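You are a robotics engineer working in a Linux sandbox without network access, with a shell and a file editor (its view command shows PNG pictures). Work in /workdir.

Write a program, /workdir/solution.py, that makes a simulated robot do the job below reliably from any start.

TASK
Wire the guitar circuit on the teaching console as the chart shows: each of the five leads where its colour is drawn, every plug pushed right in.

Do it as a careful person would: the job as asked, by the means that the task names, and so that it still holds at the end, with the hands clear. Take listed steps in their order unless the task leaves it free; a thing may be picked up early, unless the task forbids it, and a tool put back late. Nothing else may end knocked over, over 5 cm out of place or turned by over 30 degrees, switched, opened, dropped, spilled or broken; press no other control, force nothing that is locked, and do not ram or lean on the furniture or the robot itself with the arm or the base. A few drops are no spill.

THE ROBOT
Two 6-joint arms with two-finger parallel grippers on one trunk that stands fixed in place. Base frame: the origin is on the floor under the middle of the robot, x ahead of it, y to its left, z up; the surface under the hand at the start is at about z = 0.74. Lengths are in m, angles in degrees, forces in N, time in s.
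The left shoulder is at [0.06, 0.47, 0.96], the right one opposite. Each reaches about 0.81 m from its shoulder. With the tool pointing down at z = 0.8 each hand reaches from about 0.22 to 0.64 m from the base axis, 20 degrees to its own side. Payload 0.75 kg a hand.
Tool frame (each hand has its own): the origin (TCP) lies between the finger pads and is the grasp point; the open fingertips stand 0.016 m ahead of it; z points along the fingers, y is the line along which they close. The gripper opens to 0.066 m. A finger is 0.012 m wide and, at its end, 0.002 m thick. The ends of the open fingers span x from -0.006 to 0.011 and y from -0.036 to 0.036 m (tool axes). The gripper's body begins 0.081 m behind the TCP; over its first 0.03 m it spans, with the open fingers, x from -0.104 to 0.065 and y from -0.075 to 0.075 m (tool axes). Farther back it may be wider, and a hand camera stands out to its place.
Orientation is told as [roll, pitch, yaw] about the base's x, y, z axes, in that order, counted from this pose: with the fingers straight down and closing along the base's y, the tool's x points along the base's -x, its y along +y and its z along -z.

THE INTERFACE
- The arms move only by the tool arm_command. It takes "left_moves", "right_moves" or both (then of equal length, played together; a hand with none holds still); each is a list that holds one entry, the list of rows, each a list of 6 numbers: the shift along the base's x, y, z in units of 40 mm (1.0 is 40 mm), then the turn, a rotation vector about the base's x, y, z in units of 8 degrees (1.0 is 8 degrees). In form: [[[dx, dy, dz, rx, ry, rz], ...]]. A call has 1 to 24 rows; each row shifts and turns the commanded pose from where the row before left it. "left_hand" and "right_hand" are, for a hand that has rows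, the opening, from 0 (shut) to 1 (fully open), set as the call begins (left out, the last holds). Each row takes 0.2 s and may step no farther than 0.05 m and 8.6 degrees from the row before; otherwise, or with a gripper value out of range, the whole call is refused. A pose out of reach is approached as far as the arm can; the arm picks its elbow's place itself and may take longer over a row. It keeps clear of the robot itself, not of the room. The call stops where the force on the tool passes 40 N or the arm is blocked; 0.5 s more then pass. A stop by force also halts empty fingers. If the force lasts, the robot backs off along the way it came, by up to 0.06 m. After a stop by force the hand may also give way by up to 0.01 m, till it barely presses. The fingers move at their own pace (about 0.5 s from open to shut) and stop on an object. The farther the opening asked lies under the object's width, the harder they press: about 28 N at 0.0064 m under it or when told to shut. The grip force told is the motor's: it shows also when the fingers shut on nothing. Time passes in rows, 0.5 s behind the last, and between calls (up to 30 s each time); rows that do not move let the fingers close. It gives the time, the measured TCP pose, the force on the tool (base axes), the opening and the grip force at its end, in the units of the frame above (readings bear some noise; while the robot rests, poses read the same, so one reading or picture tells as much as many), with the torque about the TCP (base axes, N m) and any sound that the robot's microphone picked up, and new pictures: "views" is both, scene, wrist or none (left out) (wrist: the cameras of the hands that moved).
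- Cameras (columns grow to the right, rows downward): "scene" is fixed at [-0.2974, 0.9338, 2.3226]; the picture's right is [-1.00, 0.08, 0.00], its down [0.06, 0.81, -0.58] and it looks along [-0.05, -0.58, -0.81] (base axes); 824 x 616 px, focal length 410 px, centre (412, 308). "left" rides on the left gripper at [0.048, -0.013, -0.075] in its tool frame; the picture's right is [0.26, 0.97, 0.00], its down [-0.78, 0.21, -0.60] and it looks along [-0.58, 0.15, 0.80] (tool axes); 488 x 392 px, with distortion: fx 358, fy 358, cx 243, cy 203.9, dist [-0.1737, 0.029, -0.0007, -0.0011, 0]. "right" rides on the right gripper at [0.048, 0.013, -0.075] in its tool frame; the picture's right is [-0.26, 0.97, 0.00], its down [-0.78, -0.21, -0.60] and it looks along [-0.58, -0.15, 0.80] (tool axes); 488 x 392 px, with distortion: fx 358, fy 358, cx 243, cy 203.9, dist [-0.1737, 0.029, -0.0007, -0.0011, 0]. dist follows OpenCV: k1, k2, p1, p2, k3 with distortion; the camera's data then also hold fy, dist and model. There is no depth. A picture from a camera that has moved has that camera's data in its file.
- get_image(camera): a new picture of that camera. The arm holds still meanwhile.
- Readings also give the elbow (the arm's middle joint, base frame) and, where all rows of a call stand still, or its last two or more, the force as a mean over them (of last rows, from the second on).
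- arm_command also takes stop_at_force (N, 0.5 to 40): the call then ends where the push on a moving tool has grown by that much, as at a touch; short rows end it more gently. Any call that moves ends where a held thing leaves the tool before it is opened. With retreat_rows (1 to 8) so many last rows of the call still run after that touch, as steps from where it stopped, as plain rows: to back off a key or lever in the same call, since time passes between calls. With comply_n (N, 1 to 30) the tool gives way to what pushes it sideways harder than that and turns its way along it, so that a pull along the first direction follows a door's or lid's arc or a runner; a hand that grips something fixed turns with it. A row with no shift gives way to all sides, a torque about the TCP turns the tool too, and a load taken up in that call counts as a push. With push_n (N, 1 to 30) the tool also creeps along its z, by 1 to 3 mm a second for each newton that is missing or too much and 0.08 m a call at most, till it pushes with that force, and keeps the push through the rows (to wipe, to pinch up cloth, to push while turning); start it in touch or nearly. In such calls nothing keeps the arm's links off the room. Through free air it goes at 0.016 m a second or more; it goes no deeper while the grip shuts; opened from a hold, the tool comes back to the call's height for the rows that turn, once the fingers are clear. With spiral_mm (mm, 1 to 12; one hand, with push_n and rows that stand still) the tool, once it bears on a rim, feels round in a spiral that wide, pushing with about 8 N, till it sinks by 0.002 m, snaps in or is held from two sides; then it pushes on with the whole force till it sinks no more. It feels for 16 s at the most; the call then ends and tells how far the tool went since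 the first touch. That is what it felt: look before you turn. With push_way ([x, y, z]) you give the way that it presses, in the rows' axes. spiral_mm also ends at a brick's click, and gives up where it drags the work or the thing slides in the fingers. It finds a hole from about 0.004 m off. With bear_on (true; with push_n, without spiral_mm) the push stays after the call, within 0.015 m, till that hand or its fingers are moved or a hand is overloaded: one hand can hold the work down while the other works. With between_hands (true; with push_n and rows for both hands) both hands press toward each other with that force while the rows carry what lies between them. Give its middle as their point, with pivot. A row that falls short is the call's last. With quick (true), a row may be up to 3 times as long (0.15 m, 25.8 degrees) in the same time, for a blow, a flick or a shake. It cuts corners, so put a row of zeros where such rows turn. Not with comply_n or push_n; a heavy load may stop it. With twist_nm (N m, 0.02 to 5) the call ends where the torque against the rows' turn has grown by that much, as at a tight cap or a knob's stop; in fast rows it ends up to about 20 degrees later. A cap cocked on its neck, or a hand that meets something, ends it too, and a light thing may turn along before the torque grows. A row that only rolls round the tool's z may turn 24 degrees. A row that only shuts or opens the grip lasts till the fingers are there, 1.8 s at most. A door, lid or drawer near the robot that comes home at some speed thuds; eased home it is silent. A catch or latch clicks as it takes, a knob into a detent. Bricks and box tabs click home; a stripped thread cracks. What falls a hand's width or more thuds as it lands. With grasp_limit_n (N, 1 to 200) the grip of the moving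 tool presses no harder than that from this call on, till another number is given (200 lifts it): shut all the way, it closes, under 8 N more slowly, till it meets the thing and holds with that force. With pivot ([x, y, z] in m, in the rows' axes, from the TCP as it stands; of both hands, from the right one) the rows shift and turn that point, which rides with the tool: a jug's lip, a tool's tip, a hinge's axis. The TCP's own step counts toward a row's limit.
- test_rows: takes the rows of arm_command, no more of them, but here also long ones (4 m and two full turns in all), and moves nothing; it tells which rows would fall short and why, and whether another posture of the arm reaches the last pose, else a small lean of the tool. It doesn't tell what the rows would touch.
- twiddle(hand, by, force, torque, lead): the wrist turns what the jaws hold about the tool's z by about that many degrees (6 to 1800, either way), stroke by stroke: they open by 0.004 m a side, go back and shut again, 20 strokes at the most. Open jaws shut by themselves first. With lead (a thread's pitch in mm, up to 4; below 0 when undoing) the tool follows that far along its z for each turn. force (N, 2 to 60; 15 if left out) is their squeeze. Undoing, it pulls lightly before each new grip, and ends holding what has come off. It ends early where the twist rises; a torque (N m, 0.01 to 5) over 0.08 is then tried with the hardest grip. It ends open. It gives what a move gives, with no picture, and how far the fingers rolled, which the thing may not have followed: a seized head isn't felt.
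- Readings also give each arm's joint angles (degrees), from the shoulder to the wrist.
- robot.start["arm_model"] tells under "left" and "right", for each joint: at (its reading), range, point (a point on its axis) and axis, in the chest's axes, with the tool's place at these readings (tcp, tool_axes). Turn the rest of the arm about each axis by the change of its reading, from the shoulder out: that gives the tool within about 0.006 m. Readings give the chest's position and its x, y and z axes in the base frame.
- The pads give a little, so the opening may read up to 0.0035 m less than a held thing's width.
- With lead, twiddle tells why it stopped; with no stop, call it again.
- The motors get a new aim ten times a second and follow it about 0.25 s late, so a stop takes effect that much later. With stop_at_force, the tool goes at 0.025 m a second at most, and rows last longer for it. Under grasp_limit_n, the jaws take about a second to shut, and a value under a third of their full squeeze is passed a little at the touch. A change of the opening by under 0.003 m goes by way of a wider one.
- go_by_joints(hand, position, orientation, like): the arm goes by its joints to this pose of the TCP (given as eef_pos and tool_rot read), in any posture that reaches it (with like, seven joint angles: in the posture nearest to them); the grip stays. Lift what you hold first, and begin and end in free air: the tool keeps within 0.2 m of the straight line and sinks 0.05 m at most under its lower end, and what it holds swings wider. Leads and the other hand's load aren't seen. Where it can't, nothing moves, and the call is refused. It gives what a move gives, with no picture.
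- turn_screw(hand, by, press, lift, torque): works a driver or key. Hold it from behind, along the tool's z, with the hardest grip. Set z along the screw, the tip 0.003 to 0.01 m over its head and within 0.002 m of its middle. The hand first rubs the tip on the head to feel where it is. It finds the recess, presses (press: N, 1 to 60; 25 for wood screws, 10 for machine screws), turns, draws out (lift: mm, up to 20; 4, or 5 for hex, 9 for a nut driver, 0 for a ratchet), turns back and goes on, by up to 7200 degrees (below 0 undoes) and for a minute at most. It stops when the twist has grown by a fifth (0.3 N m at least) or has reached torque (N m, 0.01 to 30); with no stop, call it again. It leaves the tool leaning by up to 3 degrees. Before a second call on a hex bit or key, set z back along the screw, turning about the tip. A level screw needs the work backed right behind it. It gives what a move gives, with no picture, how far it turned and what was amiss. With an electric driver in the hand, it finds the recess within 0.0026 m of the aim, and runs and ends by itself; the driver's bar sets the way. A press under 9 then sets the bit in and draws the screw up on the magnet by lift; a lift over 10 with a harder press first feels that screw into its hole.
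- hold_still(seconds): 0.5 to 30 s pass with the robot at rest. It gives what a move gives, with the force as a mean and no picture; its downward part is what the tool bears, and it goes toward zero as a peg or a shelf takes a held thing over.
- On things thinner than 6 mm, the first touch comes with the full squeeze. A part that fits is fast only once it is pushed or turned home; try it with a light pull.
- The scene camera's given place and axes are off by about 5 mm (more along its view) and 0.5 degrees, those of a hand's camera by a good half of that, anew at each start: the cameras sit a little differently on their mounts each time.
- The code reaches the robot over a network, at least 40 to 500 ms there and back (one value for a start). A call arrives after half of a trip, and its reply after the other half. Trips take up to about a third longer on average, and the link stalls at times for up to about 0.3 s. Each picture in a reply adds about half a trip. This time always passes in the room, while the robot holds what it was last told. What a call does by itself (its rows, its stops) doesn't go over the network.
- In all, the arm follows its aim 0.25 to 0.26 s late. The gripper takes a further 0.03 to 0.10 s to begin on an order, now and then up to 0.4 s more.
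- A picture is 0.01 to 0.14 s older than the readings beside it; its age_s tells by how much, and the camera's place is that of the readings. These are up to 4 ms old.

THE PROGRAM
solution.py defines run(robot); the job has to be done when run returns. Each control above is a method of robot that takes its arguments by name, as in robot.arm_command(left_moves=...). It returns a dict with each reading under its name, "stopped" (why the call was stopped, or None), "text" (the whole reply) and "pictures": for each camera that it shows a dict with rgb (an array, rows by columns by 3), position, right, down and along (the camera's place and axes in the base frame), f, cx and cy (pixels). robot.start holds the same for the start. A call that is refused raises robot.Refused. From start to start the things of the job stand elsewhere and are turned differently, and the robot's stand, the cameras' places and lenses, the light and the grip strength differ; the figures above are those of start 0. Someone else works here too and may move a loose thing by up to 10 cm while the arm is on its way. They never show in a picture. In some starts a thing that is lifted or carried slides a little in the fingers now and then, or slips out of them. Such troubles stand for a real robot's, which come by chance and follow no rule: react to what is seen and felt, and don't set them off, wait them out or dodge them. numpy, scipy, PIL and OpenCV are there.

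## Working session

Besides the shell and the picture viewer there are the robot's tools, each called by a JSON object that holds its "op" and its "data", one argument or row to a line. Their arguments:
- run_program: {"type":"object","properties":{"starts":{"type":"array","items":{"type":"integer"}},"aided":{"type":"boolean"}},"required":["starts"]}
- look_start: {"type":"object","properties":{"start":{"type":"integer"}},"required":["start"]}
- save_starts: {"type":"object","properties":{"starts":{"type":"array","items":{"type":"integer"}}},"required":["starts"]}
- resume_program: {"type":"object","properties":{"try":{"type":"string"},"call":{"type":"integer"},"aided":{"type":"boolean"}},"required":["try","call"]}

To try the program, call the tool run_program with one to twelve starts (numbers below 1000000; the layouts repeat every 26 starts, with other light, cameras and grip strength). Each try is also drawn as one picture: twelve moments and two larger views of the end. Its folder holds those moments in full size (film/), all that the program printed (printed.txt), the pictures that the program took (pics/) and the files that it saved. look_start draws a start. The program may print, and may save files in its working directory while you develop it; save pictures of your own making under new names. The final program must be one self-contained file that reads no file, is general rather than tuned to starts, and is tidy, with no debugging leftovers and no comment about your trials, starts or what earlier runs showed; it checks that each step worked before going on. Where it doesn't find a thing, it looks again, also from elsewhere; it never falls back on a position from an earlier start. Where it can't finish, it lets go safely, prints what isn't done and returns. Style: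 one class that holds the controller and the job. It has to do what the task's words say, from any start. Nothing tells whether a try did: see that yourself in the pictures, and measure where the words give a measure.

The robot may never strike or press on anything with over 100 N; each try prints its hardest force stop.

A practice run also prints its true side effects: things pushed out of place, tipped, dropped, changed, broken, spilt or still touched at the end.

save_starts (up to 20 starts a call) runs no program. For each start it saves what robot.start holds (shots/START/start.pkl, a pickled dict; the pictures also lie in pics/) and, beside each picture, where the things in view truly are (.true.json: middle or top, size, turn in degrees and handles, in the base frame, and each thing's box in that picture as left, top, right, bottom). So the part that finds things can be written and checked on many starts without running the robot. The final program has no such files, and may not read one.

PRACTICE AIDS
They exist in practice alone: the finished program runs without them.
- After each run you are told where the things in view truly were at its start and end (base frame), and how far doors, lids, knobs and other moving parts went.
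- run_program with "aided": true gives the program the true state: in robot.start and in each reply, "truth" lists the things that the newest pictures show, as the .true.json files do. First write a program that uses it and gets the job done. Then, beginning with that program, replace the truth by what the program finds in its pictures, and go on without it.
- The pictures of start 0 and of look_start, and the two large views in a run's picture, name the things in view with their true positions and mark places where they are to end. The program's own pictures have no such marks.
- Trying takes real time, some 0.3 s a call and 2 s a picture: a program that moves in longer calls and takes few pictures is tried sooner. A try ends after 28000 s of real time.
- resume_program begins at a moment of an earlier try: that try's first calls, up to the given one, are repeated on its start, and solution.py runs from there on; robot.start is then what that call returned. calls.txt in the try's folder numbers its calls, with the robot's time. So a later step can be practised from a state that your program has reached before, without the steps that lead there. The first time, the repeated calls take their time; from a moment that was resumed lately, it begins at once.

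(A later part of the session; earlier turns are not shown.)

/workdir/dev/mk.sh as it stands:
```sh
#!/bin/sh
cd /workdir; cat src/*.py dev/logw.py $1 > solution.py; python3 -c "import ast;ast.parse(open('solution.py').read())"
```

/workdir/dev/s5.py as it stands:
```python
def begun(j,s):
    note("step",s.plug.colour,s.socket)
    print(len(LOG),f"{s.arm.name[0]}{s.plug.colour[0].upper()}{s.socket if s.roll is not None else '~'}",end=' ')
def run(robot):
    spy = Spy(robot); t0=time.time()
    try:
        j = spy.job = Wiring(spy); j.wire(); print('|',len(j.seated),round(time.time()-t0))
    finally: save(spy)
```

```bash
cd /workdir; dev/mk.sh dev/s5.py
```

```text
(no output)
```

{"op": "run_program", "data": {
  "starts": [0,1,5,15,23,21],
  "aided": true
}}

```text
start 0: the program ran to its end; ended at 1640 s after 855 calls; force stops 6, the hardest at 51 N; side effects: none; picture: runs/023_start0/film.png
truly, at the start (base frame, m): red lead middle [0.275, 0.134, 0.743]; red plug middle [0.401, 0.179, 0.746], turned -82.0 degrees; red plug middle [0.409, 0.125, 0.746], turned -82.0 degrees; yellow lead middle [0.319, 0.356, 0.743]; yellow plug middle [0.449, 0.326, 0.746], turned -115.0 degrees; yellow plug middle [0.427, 0.277, 0.746], turned -115.0 degrees; blue lead middle [0.344, 0.058, 0.743]; blue plug middle [0.476, 0.08, 0.746], turned -92.0 degrees; blue plug middle [0.474, 0.026, 0.746], turned -92.0 degrees; green lead middle [0.31, -0.146, 0.743]; green plug middle [0.442, -0.164, 0.746], turned -109.0 degrees; green plug middle [0.424, -0.215, 0.746], turned -109.0 degrees; white lead middle [0.31, -0.043, 0.743]; white plug middle [0.439, -0.008, 0.746], turned -86.0 degrees; white plug middle [0.442, -0.062, 0.746], turned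 -86.0 degrees
truly, at the end (base frame, m): red lead middle [0.424, 0.211, 0.755]; red plug middle [0.536, 0.287, 0.772], turned -90.0 degrees; red plug middle [0.536, 0.178, 0.772], turned -90.0 degrees; yellow lead middle [0.414, 0.177, 0.752]; yellow plug middle [0.536, 0.232, 0.772], turned -89.0 degrees; yellow plug middle [0.536, 0.123, 0.772], turned -90.0 degrees; blue lead middle [0.411, -0.014, 0.756]; blue plug middle [0.536, 0.067, 0.772], turned -90.0 degrees; green lead middle [0.434, -0.067, 0.756]; green plug middle [0.536, 0.013, 0.772], turned -91.0 degrees; white lead middle [0.411, -0.125, 0.755]; white plug middle [0.536, -0.043, 0.772], turned -90.0 degrees; knurled brass nut middle [0.485, 0.64, 0.745], turned -90.0 degrees
9 lY3 57 lY3   98: the left arm cannot reach its goal
107 rW9   115: the white plug slipped out
120 rW9 167 rG8 215 rW6 264 rB7 314 rG8   348: the right arm cannot reach its goal
376 lY3   412: the left arm was stopped
421 lB4   434: the blue plug sits badly between the fingers
443 lB4 491 lR0   501: the red plug slipped out
506 lR0 555 lR2 603 lY~   610: the left arm was stopped
615 lY1   622: the left arm was stopped
627 lY1   634: the left arm was stopped
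639 lY~ 658 lY1   662: the yellow plug is no longer there
668 lY1   673: the yellow plug is no longer there
678 rG5   679: the green plug is no longer there
683 lY~   691: the fingers did not get a clean hold of the yellow plug
697 lY1 746 rG~ 762 rG5   771: the green plug slipped out
776 rG5 832 lY~   833: the yellow plug is no longer there
Not done: the red plug is not right in socket 1 from the left.
Not done: the yellow plug is not right in socket 2 from the left.
| 8 1941

start 1: the program ran to its end; ended at 1128 s after 634 calls; force stops 0; side effects: none; picture: runs/023_start1/film.png
truly, at the start (base frame, m): red lead middle [0.282, -0.102, 0.743]; red plug middle [0.38, -0.011, 0.746], turned -59.0 degrees; red plug middle [0.408, -0.057, 0.746], turned -59.0 degrees; yellow lead middle [0.276, 0.085, 0.743]; yellow plug middle [0.397, 0.142, 0.746], turned -77.0 degrees; yellow plug middle [0.41, 0.089, 0.746], turned -77.0 degrees; blue lead middle [0.289, -0.184, 0.743]; blue plug middle [0.408, -0.122, 0.746], turned -74.0 degrees; blue plug middle [0.423, -0.174, 0.746], turned -74.0 degrees; green lead middle [0.299, -0.459, 0.744]; green plug middle [0.424, -0.417, 0.746], turned -83.0 degrees; green plug middle [0.434, -0.466, 0.746], turned -84.0 degrees; white lead middle [0.312, -0.407, 0.744]; white plug middle [0.407, -0.31, 0.746], turned -56.0 degrees; white plug middle [0.434, -0.358, 0.747], turned -56.0 degrees
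truly, at the end (base frame, m): red lead middle [0.358, 0.024, 0.757]; red plug middle [0.486, 0.087, 0.772], turned -89.0 degrees; red plug middle [0.486, -0.022, 0.772], turned -90.0 degrees; yellow lead middle [0.362, 0.003, 0.761]; yellow plug middle [0.486, 0.033, 0.772], turned -90.0 degrees; yellow plug middle [0.486, -0.077, 0.772], turned -91.0 degrees; blue lead middle [0.361, -0.214, 0.756]; blue plug middle [0.486, -0.133, 0.772], turned -90.0 degrees; green lead middle [0.374, -0.296, 0.772]; green plug middle [0.486, -0.188, 0.772], turned -90.0 degrees; green plug middle [0.486, -0.353, 0.772], turned -90.0 degrees; white lead middle [0.376, -0.316, 0.771]; white plug middle [0.486, -0.407, 0.772], turned 90.0 degrees; knurled brass nut middle [0.435, 0.44, 0.745], turned -90.0 degrees; hand rest middle [0.432, 0.555, 0.745], turned 0.0 degrees
9 lY3 58 lY1 108 rW6 152 rB7 200 rG5 251 rG8 302 rB4 352 lR0   356: the red plug is no longer there
359 lR0   363: the red plug is no longer there
368 rW9   467: the white plug is not seen right in
483 rR~   490: the fingers did not get a clean hold of the red plug
493 rR0 541 rR2   542: the red plug is no longer there
543 rR2   553: the red plug sits badly between the fingers
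561 lR~   569: the fingers did not get a clean hold of the red plug
574 rR2 | 10 1257

start 5: the program ran to its end; ended at 1466 s after 627 calls; force stops 2, the hardest at 47 N; side effects: none; picture: runs/023_start5/film.png
truly, at the start (base frame, m): red lead middle [0.312, -0.081, 0.744]; red plug middle [0.438, -0.021, 0.746], turned -76.0 degrees; red plug middle [0.439, -0.074, 0.746], turned -73.0 degrees; yellow lead middle [0.295, 0.101, 0.743]; yellow plug middle [0.427, 0.083, 0.746], turned -110.0 degrees; yellow plug middle [0.409, 0.032, 0.746], turned -110.0 degrees; blue lead middle [0.274, -0.152, 0.744]; blue plug middle [0.397, -0.128, 0.747], turned -94.0 degrees; blue plug middle [0.412, -0.175, 0.746], turned -90.0 degrees; green lead middle [0.326, -0.407, 0.743]; green plug middle [0.444, -0.344, 0.746], turned -73.0 degrees; green plug middle [0.46, -0.396, 0.746], turned -73.0 degrees; white plug middle [0.411, -0.222, 0.746], turned -95.0 degrees; white plug middle [0.407, -0.276, 0.746], turned -95.0 degrees
truly, at the end (base frame, m): red lead middle [0.41, -0.018, 0.755]; red plug middle [0.536, 0.087, 0.772], turned -90.0 degrees; red plug middle [0.507, -0.166, 0.75], turned -120.0 degrees; yellow lead middle [0.407, -0.021, 0.758]; yellow plug middle [0.536, 0.032, 0.772], turned -90.0 degrees; yellow plug middle [0.536, -0.077, 0.772], turned -90.0 degrees; blue lead middle [0.417, -0.236, 0.758]; blue plug middle [0.536, -0.132, 0.772], turned -91.0 degrees; blue plug middle [0.536, -0.298, 0.772], turned -90.0 degrees; green lead middle [0.411, -0.269, 0.755]; green plug middle [0.536, -0.188, 0.772], turned -90.0 degrees; green plug middle [0.536, -0.352, 0.772], turned -90.0 degrees; white lead middle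 [0.429, -0.319, 0.759]; white plug middle [0.536, -0.407, 0.772], turned -90.0 degrees; white plug middle [0.536, -0.243, 0.772], turned -90.0 degrees; knurled brass nut middle [0.485, 0.44, 0.745], turned -90.0 degrees
9 lY3 56 lY1 102 rG5 148 rG8 197 rW6 243 rB7 291 rB4 341 rR~ 357 lR0   358: the red plug is no longer there
362 rR~   369: the fingers did not get a clean hold of the red plug
374 lR0 422 rR2   428: the right arm was stopped
433 rR2   440: the right arm was stopped
445 rR~   450: the red plug is no longer there
455 rR~   457: the red plug is no longer there
460 rR~   462: the red plug is no longer there
465 rR~   467: the red plug is no longer there
470 rR~   472: the red plug is no longer there
475 rR~   480: the red plug is no longer there
485 rW9 533 rR~   538: the red plug is no longer there
541 rR~   545: the red plug is no longer there
548 rR2   549: the red plug is no longer there
550 rR~   551: the red plug is no longer there
552 rR2   553: the red plug is no longer there
556 rR~   561: the red plug is no longer there
565 rR~   569: the red plug is no longer there
589 rR2   593: the red plug is no longer there
596 rR~   597: the red plug is no longer there
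613 rR~   614: the red plug is no longer there
617 rR2   622: the red plug is no longer there
Not done: the red plug is not right in socket 3 from the left.
Not done: the blue plug is not right in socket 8 from the left.
| 9 1623

start 15: the program ran to its end; ended at 1392 s after 755 calls; force stops 2, the hardest at 40 N; side effects: none; picture: runs/023_start15/film.png
truly, at the start (base frame, m): red lead middle [0.322, -0.095, 0.744]; red plug middle [0.438, -0.03, 0.746], turned -72.0 degrees; red plug middle [0.453, -0.075, 0.747], turned -73.0 degrees; yellow lead middle [0.306, 0.118, 0.743]; yellow plug middle [0.437, 0.142, 0.746], turned -91.0 degrees; yellow plug middle [0.436, 0.088, 0.746], turned -91.0 degrees; blue lead middle [0.35, -0.128, 0.744]; blue plug middle [0.484, -0.143, 0.746], turned -104.0 degrees; blue plug middle [0.466, -0.19, 0.746], turned -109.0 degrees; green lead middle [0.359, -0.447, 0.743]; green plug middle [0.455, -0.353, 0.746], turned -57.0 degrees; green plug middle [0.484, -0.399, 0.746], turned -57.0 degrees; white lead middle [0.342, -0.27, 0.743]; white plug middle [0.474, -0.25, 0.746], turned -93.0 degrees; white plug middle [0.471, -0.304, 0.746], turned -93.0 degrees
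truly, at the end (base frame, m): red lead middle [0.404, -0.02, 0.751]; red plug middle [0.536, 0.087, 0.772], turned -90.0 degrees; red plug middle [0.509, -0.134, 0.746], turned -114.0 degrees; yellow lead middle [0.41, -0.01, 0.754]; yellow plug middle [0.536, 0.033, 0.772], turned -90.0 degrees; yellow plug middle [0.536, -0.078, 0.772], turned -90.0 degrees; blue lead middle [0.422, -0.185, 0.76]; blue plug middle [0.536, -0.133, 0.772], turned -90.0 degrees; blue plug middle [0.536, -0.297, 0.772], turned -90.0 degrees; green lead middle [0.424, -0.243, 0.771]; green plug middle [0.536, -0.188, 0.772], turned -90.0 degrees; green plug middle [0.536, -0.352, 0.772], turned -90.0 degrees; white lead middle [0.435, -0.309, 0.759]; white plug middle [0.536, -0.407, 0.772], turned -90.0 degrees; hand rest middle [0.482, 0.555, 0.745], turned 0.0 degrees
9 lY3 56 lY1 103 rG5 156 rG8 205 rB4 259 rW6 307 rW9 355 lR0 402 rR2   406: the red plug is no longer there
411 rB~   413: the blue plug is no longer there
428 rB7   557: the blue plug does not find its socket
566 rR2   571: the red plug is no longer there
578 rB~   589: the right arm was stopped
597 rR~   599: the red plug is no longer there
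606 rR~   610: the red plug is no longer there
615 rR2   617: the red plug is no longer there
622 rR~   631: the fingers did not get a clean hold of the red plug
636 rR2   645: the fingers did not get a clean hold of the red plug
650 rR~   652: the red plug is no longer there
657 rR~   662: the red plug is no longer there
667 rR~   676: the fingers did not get a clean hold of the red plug
681 rR~   686: the red plug is no longer there
693 rB7 Not done: the red plug is not right in socket 3 from the left.
Not done: the green plug is not right in socket 6 from the left.
Not done: the green plug is not right in socket 9 from the left.
| 8 1701

start 23: the program ran to its end; ended at 817 s after 500 calls; force stops 0; side effects: none; picture: runs/023_start23/film.png
truly, at the start (base frame, m): red lead middle [0.323, 0.2, 0.746]; red plug middle [0.453, 0.184, 0.747], turned 88.0 degrees; red plug middle [0.43, 0.133, 0.746], turned 53.0 degrees; yellow lead middle [0.355, 0.247, 0.743]; yellow plug middle [0.479, 0.297, 0.746], turned -80.0 degrees; yellow plug middle [0.488, 0.244, 0.746], turned -80.0 degrees; blue lead middle [0.343, 0.077, 0.743]; blue plug middle [0.473, 0.053, 0.746], turned -111.0 degrees; blue plug middle [0.457, 0.006, 0.746], turned -113.0 degrees; green lead middle [0.356, -0.166, 0.743]; green plug middle [0.489, -0.151, 0.746], turned -95.0 degrees; green plug middle [0.484, -0.204, 0.746], turned -95.0 degrees; white lead middle [0.318, -0.062, 0.743]; white plug middle [0.451, -0.045, 0.746], turned -94.0 degrees; white plug middle [0.447, -0.099, 0.746], turned -94.0 degrees
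truly, at the end (base frame, m): red lead middle [0.408, 0.224, 0.758]; yellow lead middle [0.411, 0.2, 0.756]; yellow plug middle [0.536, 0.123, 0.772], turned -90.0 degrees; blue lead middle [0.411, -0.013, 0.757]; blue plug middle [0.536, 0.068, 0.772], turned -90.0 degrees; blue plug middle [0.536, -0.097, 0.772], turned -91.0 degrees; green lead middle [0.415, -0.089, 0.757]; green plug middle [0.536, 0.013, 0.772], turned -90.0 degrees; white lead middle [0.413, -0.115, 0.757]; white plug middle [0.536, -0.042, 0.772], turned -90.0 degrees
9 lY3 55 lY1 103 rG5 150 rG8 198 lB4   202: the blue plug is no longer there
205 lB4 252 rW9 295 rW6 344 lR0 392 rB7 442 lR2 | 10 971

start 21: the program ran to its end; ended at 1386 s after 650 calls; force stops 3, the hardest at 49 N; side effects: none; picture: runs/023_start21/film.png
truly, at the start (base frame, m): red lead middle [0.314, -0.017, 0.744]; red plug middle [0.412, 0.072, 0.746], turned -61.0 degrees; red plug middle [0.439, 0.027, 0.746], turned -57.0 degrees; yellow lead middle [0.329, 0.096, 0.743]; yellow plug middle [0.428, 0.185, 0.746], turned -60.0 degrees; yellow plug middle [0.455, 0.139, 0.746], turned -60.0 degrees; blue lead middle [0.293, -0.068, 0.744]; blue plug middle [0.423, -0.065, 0.747], turned -102.0 degrees; blue plug middle [0.421, -0.114, 0.746], turned -98.0 degrees; green lead middle [0.329, -0.248, 0.743]; green plug middle [0.462, -0.25, 0.746], turned -99.0 degrees; green plug middle [0.451, -0.303, 0.746], turned -103.0 degrees; white lead middle [0.285, -0.189, 0.744]; white plug middle [0.413, -0.152, 0.746], turned -85.0 degrees; white plug middle [0.419, -0.201, 0.746], turned -89.0 degrees
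truly, at the end (base frame, m): red lead middle [0.419, 0.099, 0.756]; red plug middle [0.536, 0.187, 0.772], turned -90.0 degrees; red plug middle [0.536, 0.078, 0.772], turned -90.0 degrees; yellow lead middle [0.408, 0.082, 0.754]; yellow plug middle [0.536, 0.132, 0.772], turned -90.0 degrees; yellow plug middle [0.536, 0.023, 0.772], turned -90.0 degrees; blue lead middle [0.407, -0.078, 0.754]; blue plug middle [0.498, 0.072, 0.749], turned -70.0 degrees; green lead middle [0.413, -0.184, 0.756]; green plug middle [0.536, -0.088, 0.772], turned -90.0 degrees; green plug middle [0.536, -0.253, 0.772], turned -90.0 degrees; white lead middle [0.413, -0.21, 0.757]; white plug middle [0.536, -0.307, 0.772], turned -90.0 degrees; knurled brass nut middle [0.485, 0.54, 0.745], turned -90.0 degrees; hand rest middle [0.482, 0.655, 0.745], turned 0.0 degrees
9 rG5 70 rG8 117 lY3 164 lY1 213 lR0 261 rW6 307 rW9 355 rB7 407 lR2   411: the red plug is no longer there
416 rR2   420: the red plug is no longer there
425 rR~   434: the fingers did not get a clean hold of the red plug
440 rR2 491 lB4   492: the blue plug is no longer there
495 lB4   497: the blue plug is no longer there
502 lB~   507: the blue plug is no longer there
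512 lB4   521: the fingers did not get a clean hold of the blue plug
526 lB4   533: the left arm was stopped
559 lB~   563: the blue plug is no longer there
576 lB~   580: the blue plug is no longer there
585 lB4   590: the blue plug is no longer there
614 lB~   618: the blue plug is no longer there
622 lB~   626: the blue plug is no longer there
631 lB4   636: the blue plug is no longer there
641 lB~   643: the blue plug is no longer there
Not done: the red plug is not right in socket 3 from the left.
Not done: the yellow plug is not right in socket 4 from the left.
Not done: the blue plug is not right in socket 5 from the left.
| 8 1486
```

```bash
cd /workdir; wc -l src/*.py dev/*.py; ls runs | tail -12; cat src/a_geometry.py
```

```text
   250 src/a_geometry.py
   254 src/b_console.py
   253 src/c_plugs.py
    59 src/d_chart.py
   145 src/e_plans.py
   181 src/m_controller.py
   449 src/n_job.py
    21 dev/c1.py
     7 dev/c2.py
    81 dev/c3.py
    11 dev/c4.py
    12 dev/cam.py
    12 dev/ch.py
    21 dev/common.py
    24 dev/cs.py
    22 dev/e1.py
    25 dev/e2.py
    17 dev/e3.py
    18 dev/e4.py
     4 dev/ed.py
    10 dev/f1.py
    45 dev/f2.py
    21 dev/h1.py
     7 dev/h2.py
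    21 dev/h3.py
    17 dev/h4.py
    26 dev/h5.py
    21 dev/h6.py
    30 dev/h7.py
    19 dev/j1.py
     7 dev/jq.py
     7 dev/jq2.py
    14 dev/k1.py
    12 dev/k2.py
    13 dev/k3.py
    24 dev/kin.py
    22 dev/lg.py
    33 dev/lib0.py
    50 dev/lib1.py
    19 dev/lk.py
    24 dev/logw.py
    18 dev/mont.py
    15 dev/p1.py
    14 dev/p2.py
    11 dev/p3.py
    22 dev/pl.py
    13 dev/plot.py
    25 dev/r1.py
    19 dev/s1.py
    19 dev/s2.py
    17 dev/s3.py
    23 dev/s4.py
     8 dev/s5.py
    17 dev/sh.py
    18 dev/show.py
    24 dev/t1.py
    15 dev/t2.py
    18 dev/t3.py
    13 dev/t4.py
    18 dev/t5.py
    13 dev/t6.py
     8 dev/tr.py
    13 dev/v1.py
    16 dev/v2.py
    22 dev/v3.py
  2707 total
019_start0
020_start0
021_start0
022_start0
022_start1
022_start5
023_start0
023_start1
023_start15
023_start21
023_start23
023_start5
"""Wire the guitar circuit on the teaching console as its chart shows.

All seeing and planning is done in the console's frame: the origin lies on the bench under the
middle of the socket face, x points into the console, y to the left, z up.  The arms' readings
are a few millimetres and degrees off, so each wrist picture is aligned with a drawing of the
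socket face, which tells where that hand truly is.
"""
from collections import Counter
from contextlib import suppress
from functools import lru_cache
from itertools import product
from types import SimpleNamespace as Record

import cv2
import numpy as np
from scipy import ndimage
from scipy.spatial.transform import Rotation

MM = 0.001
DEG = np.pi / 180
BENCH_Z = 0.74
EX, EY, EZ = np.eye(3)

# The arms.
SIDE = {"left": 1, "right": -1}
JOINTS = [0, 1, 3, 4, 5, 6]
TOOL_DOWN = np.diag([-1.0, 1.0, -1.0])
FULL_OPENING = 0.066
# Half of the dead band that friction gives each joint.
JOINT_PLAY = np.array([0.09, 1.1, 0.35, 0.03, 0.15, 0.03]) * DEG
# How far a joint's true angle may lie from its reading, and how that wanders over a radian of travel.
JOINT_DOUBT = np.array([1, 1, 1, 2.5, 2, 2.5]) * DEG
JOINT_DRIFT = np.array([0.2, 0.25, 0.35, 0.5, 0.5, 0.5]) * DEG
PICTURE_NOISE = np.diag([0.1 * DEG] * 3 + [0.0002] * 3) ** 2
WORK_POSTURE = np.array([50, 45, 78, -25, 35, 70]) * DEG
MOST_ROWS = 24
# The fingers lean forward so that the arms reach the console and the camera sees the socket.
LEANS = np.array([30, 22, 14]) * DEG
# Outline of a finger in the tool frame, y counted outward from its pad: down the front edge,
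# across the end, up the back and round the root.
FINGER = np.array([[-22.4, 5.5, -45], [-1.6, 0, 16.3], [8.1, 0, 16.3], [8.2, 1.2, 16.3],
                   [18.4, 24.6, -34.6], [18.4, 60, -34.6], [0, 60, -52], [0, 5.6, -50]]) * MM

PAD = np.array([3.3, 0, 10.5]) * MM

# The console's face: the label over each socket, and the sockets that share a printed frame.
LABELS = ["OUT", "OUT", "N", "B", "OUT", "IN", "OUT", "IN", "OUT", "IN"]
FRAMES = [(0, 0), (1, 1), (2, 4), (5, 6), (7, 8), (9, 9)]
SOCKET_PITCH = 0.055
SOCKET_Z = 0.033
SOCKETS = np.array([[0, (4.5 - i) * SOCKET_PITCH, SOCKET_Z] for i in range(10)])
CONSOLE_HALF = 0.3025
CONSOLE_TOP = 0.064

# A plug's own frame: x runs along it to the pin's tip, the origin is the barrel's middle.
BARREL_HALF = 0.014
PLUG_RADIUS = 0.0065
TIP_X = 0.044
TAIL_X = -0.024
PIN_LENGTH = TIP_X - BARREL_HALF
CABLE_LENGTH = 0.38

# The left hand's places; the right hand's mirror them.  Lookouts are x, y, z, heading and lean.
PARKING = np.array([0.27, 0.36, 0.99])
OVERVIEW = (-0.25, 0.15, 0.30, -14, 20)
BENCH_LOOKOUTS = [(-0.27, 0.15, 0.30, -14, 12), (-0.14, 0.20, 0.22, -8, 12), (-0.33, 0.17, 0.28, -10, 4),
                  (-0.16, 0.06, 0.20, -10, 15), (-0.22, 0.30, 0.22, -35, 12), OVERVIEW]
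CHART_LOOKOUTS = [(-0.16, 0.07, 0.27, -14, 66), (-0.20, 0.10, 0.25, -25, 66), (-0.20, 0.07, 0.27, 0, 60)]
GRASP_OPENING = 0.020
OVER_BARREL = 0.0115
CARRY_Z = 0.058
# What it is worth to spare a plug the detour of being laid down elsewhere first.
RELAY_COST = 2.5
MOST_STEPS = 40


# ---------------------------------------------------------------- geometry

def turn(vector):
    """Rotation matrix of a rotation vector."""
    return cv2.Rodrigues(np.asarray(vector, float))[0]


def turn_between(start, end):
    """Rotation vector that takes one orientation to another."""
    return Rotation.from_matrix(end @ start.T).as_rotvec()


def length(vector):
    return np.linalg.norm(vector, axis=-1)


def unit(vector):
    return vector / np.maximum(length(vector), 1e-12)[..., None]


def grid(xs, ys, zs):
    """Points of a plane: the first varying coordinate runs down the rows."""
    return np.stack(np.meshgrid(xs, ys, zs, indexing="ij"), -1).squeeze()


def forward(model, q):
    """Tool position, tool axes and Jacobian of an arm at the joint angles q."""
    rot, shift, axes, points = np.eye(3), np.zeros(3), [], []
    for axis, point, angle in zip(model.axes, model.points, q - model.q0):
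        axes.append(rot @ axis)
        points.append(rot @ point + shift)
        step = turn(axis * angle)
        shift, rot = shift + rot @ (point - step @ point), rot @ step
    pos, axes = rot @ model.pos + shift, np.array(axes)
    return pos, rot @ model.rot, np.vstack([np.cross(axes, pos - np.array(points)).T, axes.T])


def inverse(model, pos, rot, q):
    """Joint angles near q that reach the pose, and whether they do."""
    for _ in range(30):
        at, axes, jacobian = forward(model, q)
        error = np.r_[pos - at, turn_between(axes, rot)]
        if np.abs(error).max() < 1e-5:
            return q, True
        step = np.linalg.solve(jacobian.T @ jacobian + 1e-6 * np.eye(6), jacobian.T @ error)
        q = np.clip(q + step * min(1, 0.3 / np.abs(step).max()), *model.limits.T)
    return q, False


def project(view, points):
    """Pixels at which a view shows the points."""
    local = (points - view.pos) @ view.rot
    depth = np.maximum(local[..., 2], 1e-3)
    x, y = local[..., 0] / depth, local[..., 1] / depth
    k1, k2, p1, p2, k3 = view.dist
    r2 = np.minimum(x * x + y * y, 2.0)
    gain = 1 + r2 * (k1 + r2 * (k2 + r2 * k3))
    bent = np.stack([x * gain + 2 * p1 * x * y + p2 * (r2 + 2 * x * x),
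                     y * gain + 2 * p2 * x * y + p1 * (r2 + 2 * y * y)], -1)
    return bent * view.focal + view.centre


def rays(view, pixels):
    """Directions in which the pixels look."""
    ideal = ((np.asarray(pixels, float) - view.centre) / view.focal).reshape(-1, 1, 2)
    flat = cv2.undistortPointsIter(ideal, np.eye(3), view.dist, None, None, (3, 20, 1e-9))[:, 0]
    return (np.c_[flat, np.ones(len(flat))] @ view.rot.T).reshape(*np.shape(pixels)[:-1], 3)


def on_level(view, pixels, z):
    """Points at height z that the pixels show."""
    ways = rays(view, pixels)
    return view.pos + ways * ((z - view.pos[2]) / np.minimum(ways[..., 2:], -1e-3))


def sample(image, pixels, outside=0):
    """Values of an image at an array of pixel positions."""
    flat = np.asarray(pixels, np.float32)
    flat = flat.reshape(-1, flat.shape[-2], 2)
    values = cv2.remap(image, flat, None, cv2.INTER_LINEAR, borderValue=(outside,) * 4)
    return values.reshape(*np.shape(pixels)[:-1], *image.shape[2:])


def blur(image, sigma):
    return cv2.GaussianBlur(image, (0, 0), sigma)


def disc(radius):
    size = 2 * max(int(round(radius)), 1) + 1
    return cv2.getStructuringElement(cv2.MORPH_ELLIPSE, (size, size))


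def changed(record, **changes):
    return Record(**{**vars(record), **changes})


def moved(thing, twist, pivot):
    """A view or plug after a turn about the pivot and a shift."""
    rot = turn(twist[:3])
    return changed(thing, rot=rot @ thing.rot, pos=pivot + rot @ (thing.pos - pivot) + twist[3:])


def placed(thing, pos, rot):
    """A view or plug, given in a frame with this pose, in the frame's parent."""
    return changed(thing, pos=pos + rot @ thing.pos, rot=rot @ thing.rot)


def relative(thing, pos, rot):
    """A view or plug in the frame with this pose."""
    return placed(thing, -rot.T @ pos, rot.T)


def pixel_jacobian(view, points, pivot):
    """How the points' pixels change as the points turn about the pivot and shift."""
    here = project(view, points)
    slopes = np.stack([project(view, points + 1e-5 * axis) - here for axis in np.eye(3)], -1) / 1e-5
    return here, np.concatenate([np.cross((points - pivot)[:, None], slopes), slopes], -1)


def nearest_edges(image, pixels, normals, reach, falling=False):
    """Offsets along the normals to the strongest nearby edge, and that edge's strength."""
    steps = np.arange(-reach - 1, reach + 1.01, 0.25)
    profile = sample(image, pixels[:, None] + steps[:, None] * normals[:, None])
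    change = (profile[:, :-4] - profile[:, 4:]).reshape(len(pixels), len(steps) - 4, -1)
    change = length(np.maximum(change, 0) if falling else change)
    offsets = steps[2:-2]
    best = np.argmax(change * (1 - 0.4 * (offsets / reach) ** 2), axis=1)
    near = np.abs(offsets - offsets[best, None]) <= 1
    strength = change[np.arange(len(best)), best]
    weights = near * np.maximum(change - 0.7 * strength[:, None], 0) + 1e-9
    return weights @ offsets / weights.sum(1), strength


# ---------------------------------------------------------------- the hand in its own picture

def finger_outlines(opening):
    return [FINGER * [1, side, 1] + [0, side * opening / 2, 0] for side in (1, -1)]


def finger_mask(view, opening):
    """Pixels that the fingers cover; the view is given in the tool frame."""
    mask = np.zeros(view.rgb.shape[:2], np.uint8)
    for corners in finger_outlines(opening):
        edges = np.linspace(corners, np.roll(corners, -1, 0), 12, axis=1).reshape(-1, 3)
        cv2.fillPoly(mask, [project(view, edges).round().astype(np.int32)], 1)
    return cv2.dilate(mask, disc(3)) > 0


def fit_mount(view, opening):
    """The camera's true place in the tool frame, from the fingers' edges, and the share found."""
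    points, ways = [], []
    for root, front, back, outer, heel, *_ in finger_outlines(opening):
        for start, end, shares in ((front, root, np.linspace(0.03, 0.25, 12)),
                                   (front, back, np.linspace(0.2, 0.8, 8)),
                                   (outer, heel, np.linspace(0.05, 0.37, 14))):
            points += [start + share * (end - start) for share in shares]
            ways += [unit(end - start) * MM] * len(shares)
    points, ways = np.array(points), np.array(ways)
    dark = blur(np.clip(view.rgb.max(-1), 35, 110).astype(np.float32), 0.7)
    shift = np.zeros(6)
    for reach in (24, 16, 10, 6, 4, 3, 2):
        trial = moved(view, shift, np.zeros(3))
        pixels, slopes = pixel_jacobian(trial, points, np.zeros(3))
        normals = unit(project(trial, points + ways) - pixels)[:, ::-1] * [1, -1]
        offsets, strength = nearest_edges(dark, pixels, normals, reach)
        rows = -np.einsum("ni,nij->nj", normals, slopes[..., 3:])
        step = np.zeros(3)
        for _ in range(5):
            weights = (strength > 12) / (1 + ((offsets - rows @ step) * 4 / reach) ** 2)
            step = np.linalg.solve(rows.T * weights @ rows + np.eye(3) / 0.004 ** 2,
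                                   rows.T * weights @ offsets - shift[3:] / 0.004 ** 2)
        shift[3:] += step
    return view.pos + shift[3:], np.mean((strength > 12) & (np.abs(offsets) < 1))
```

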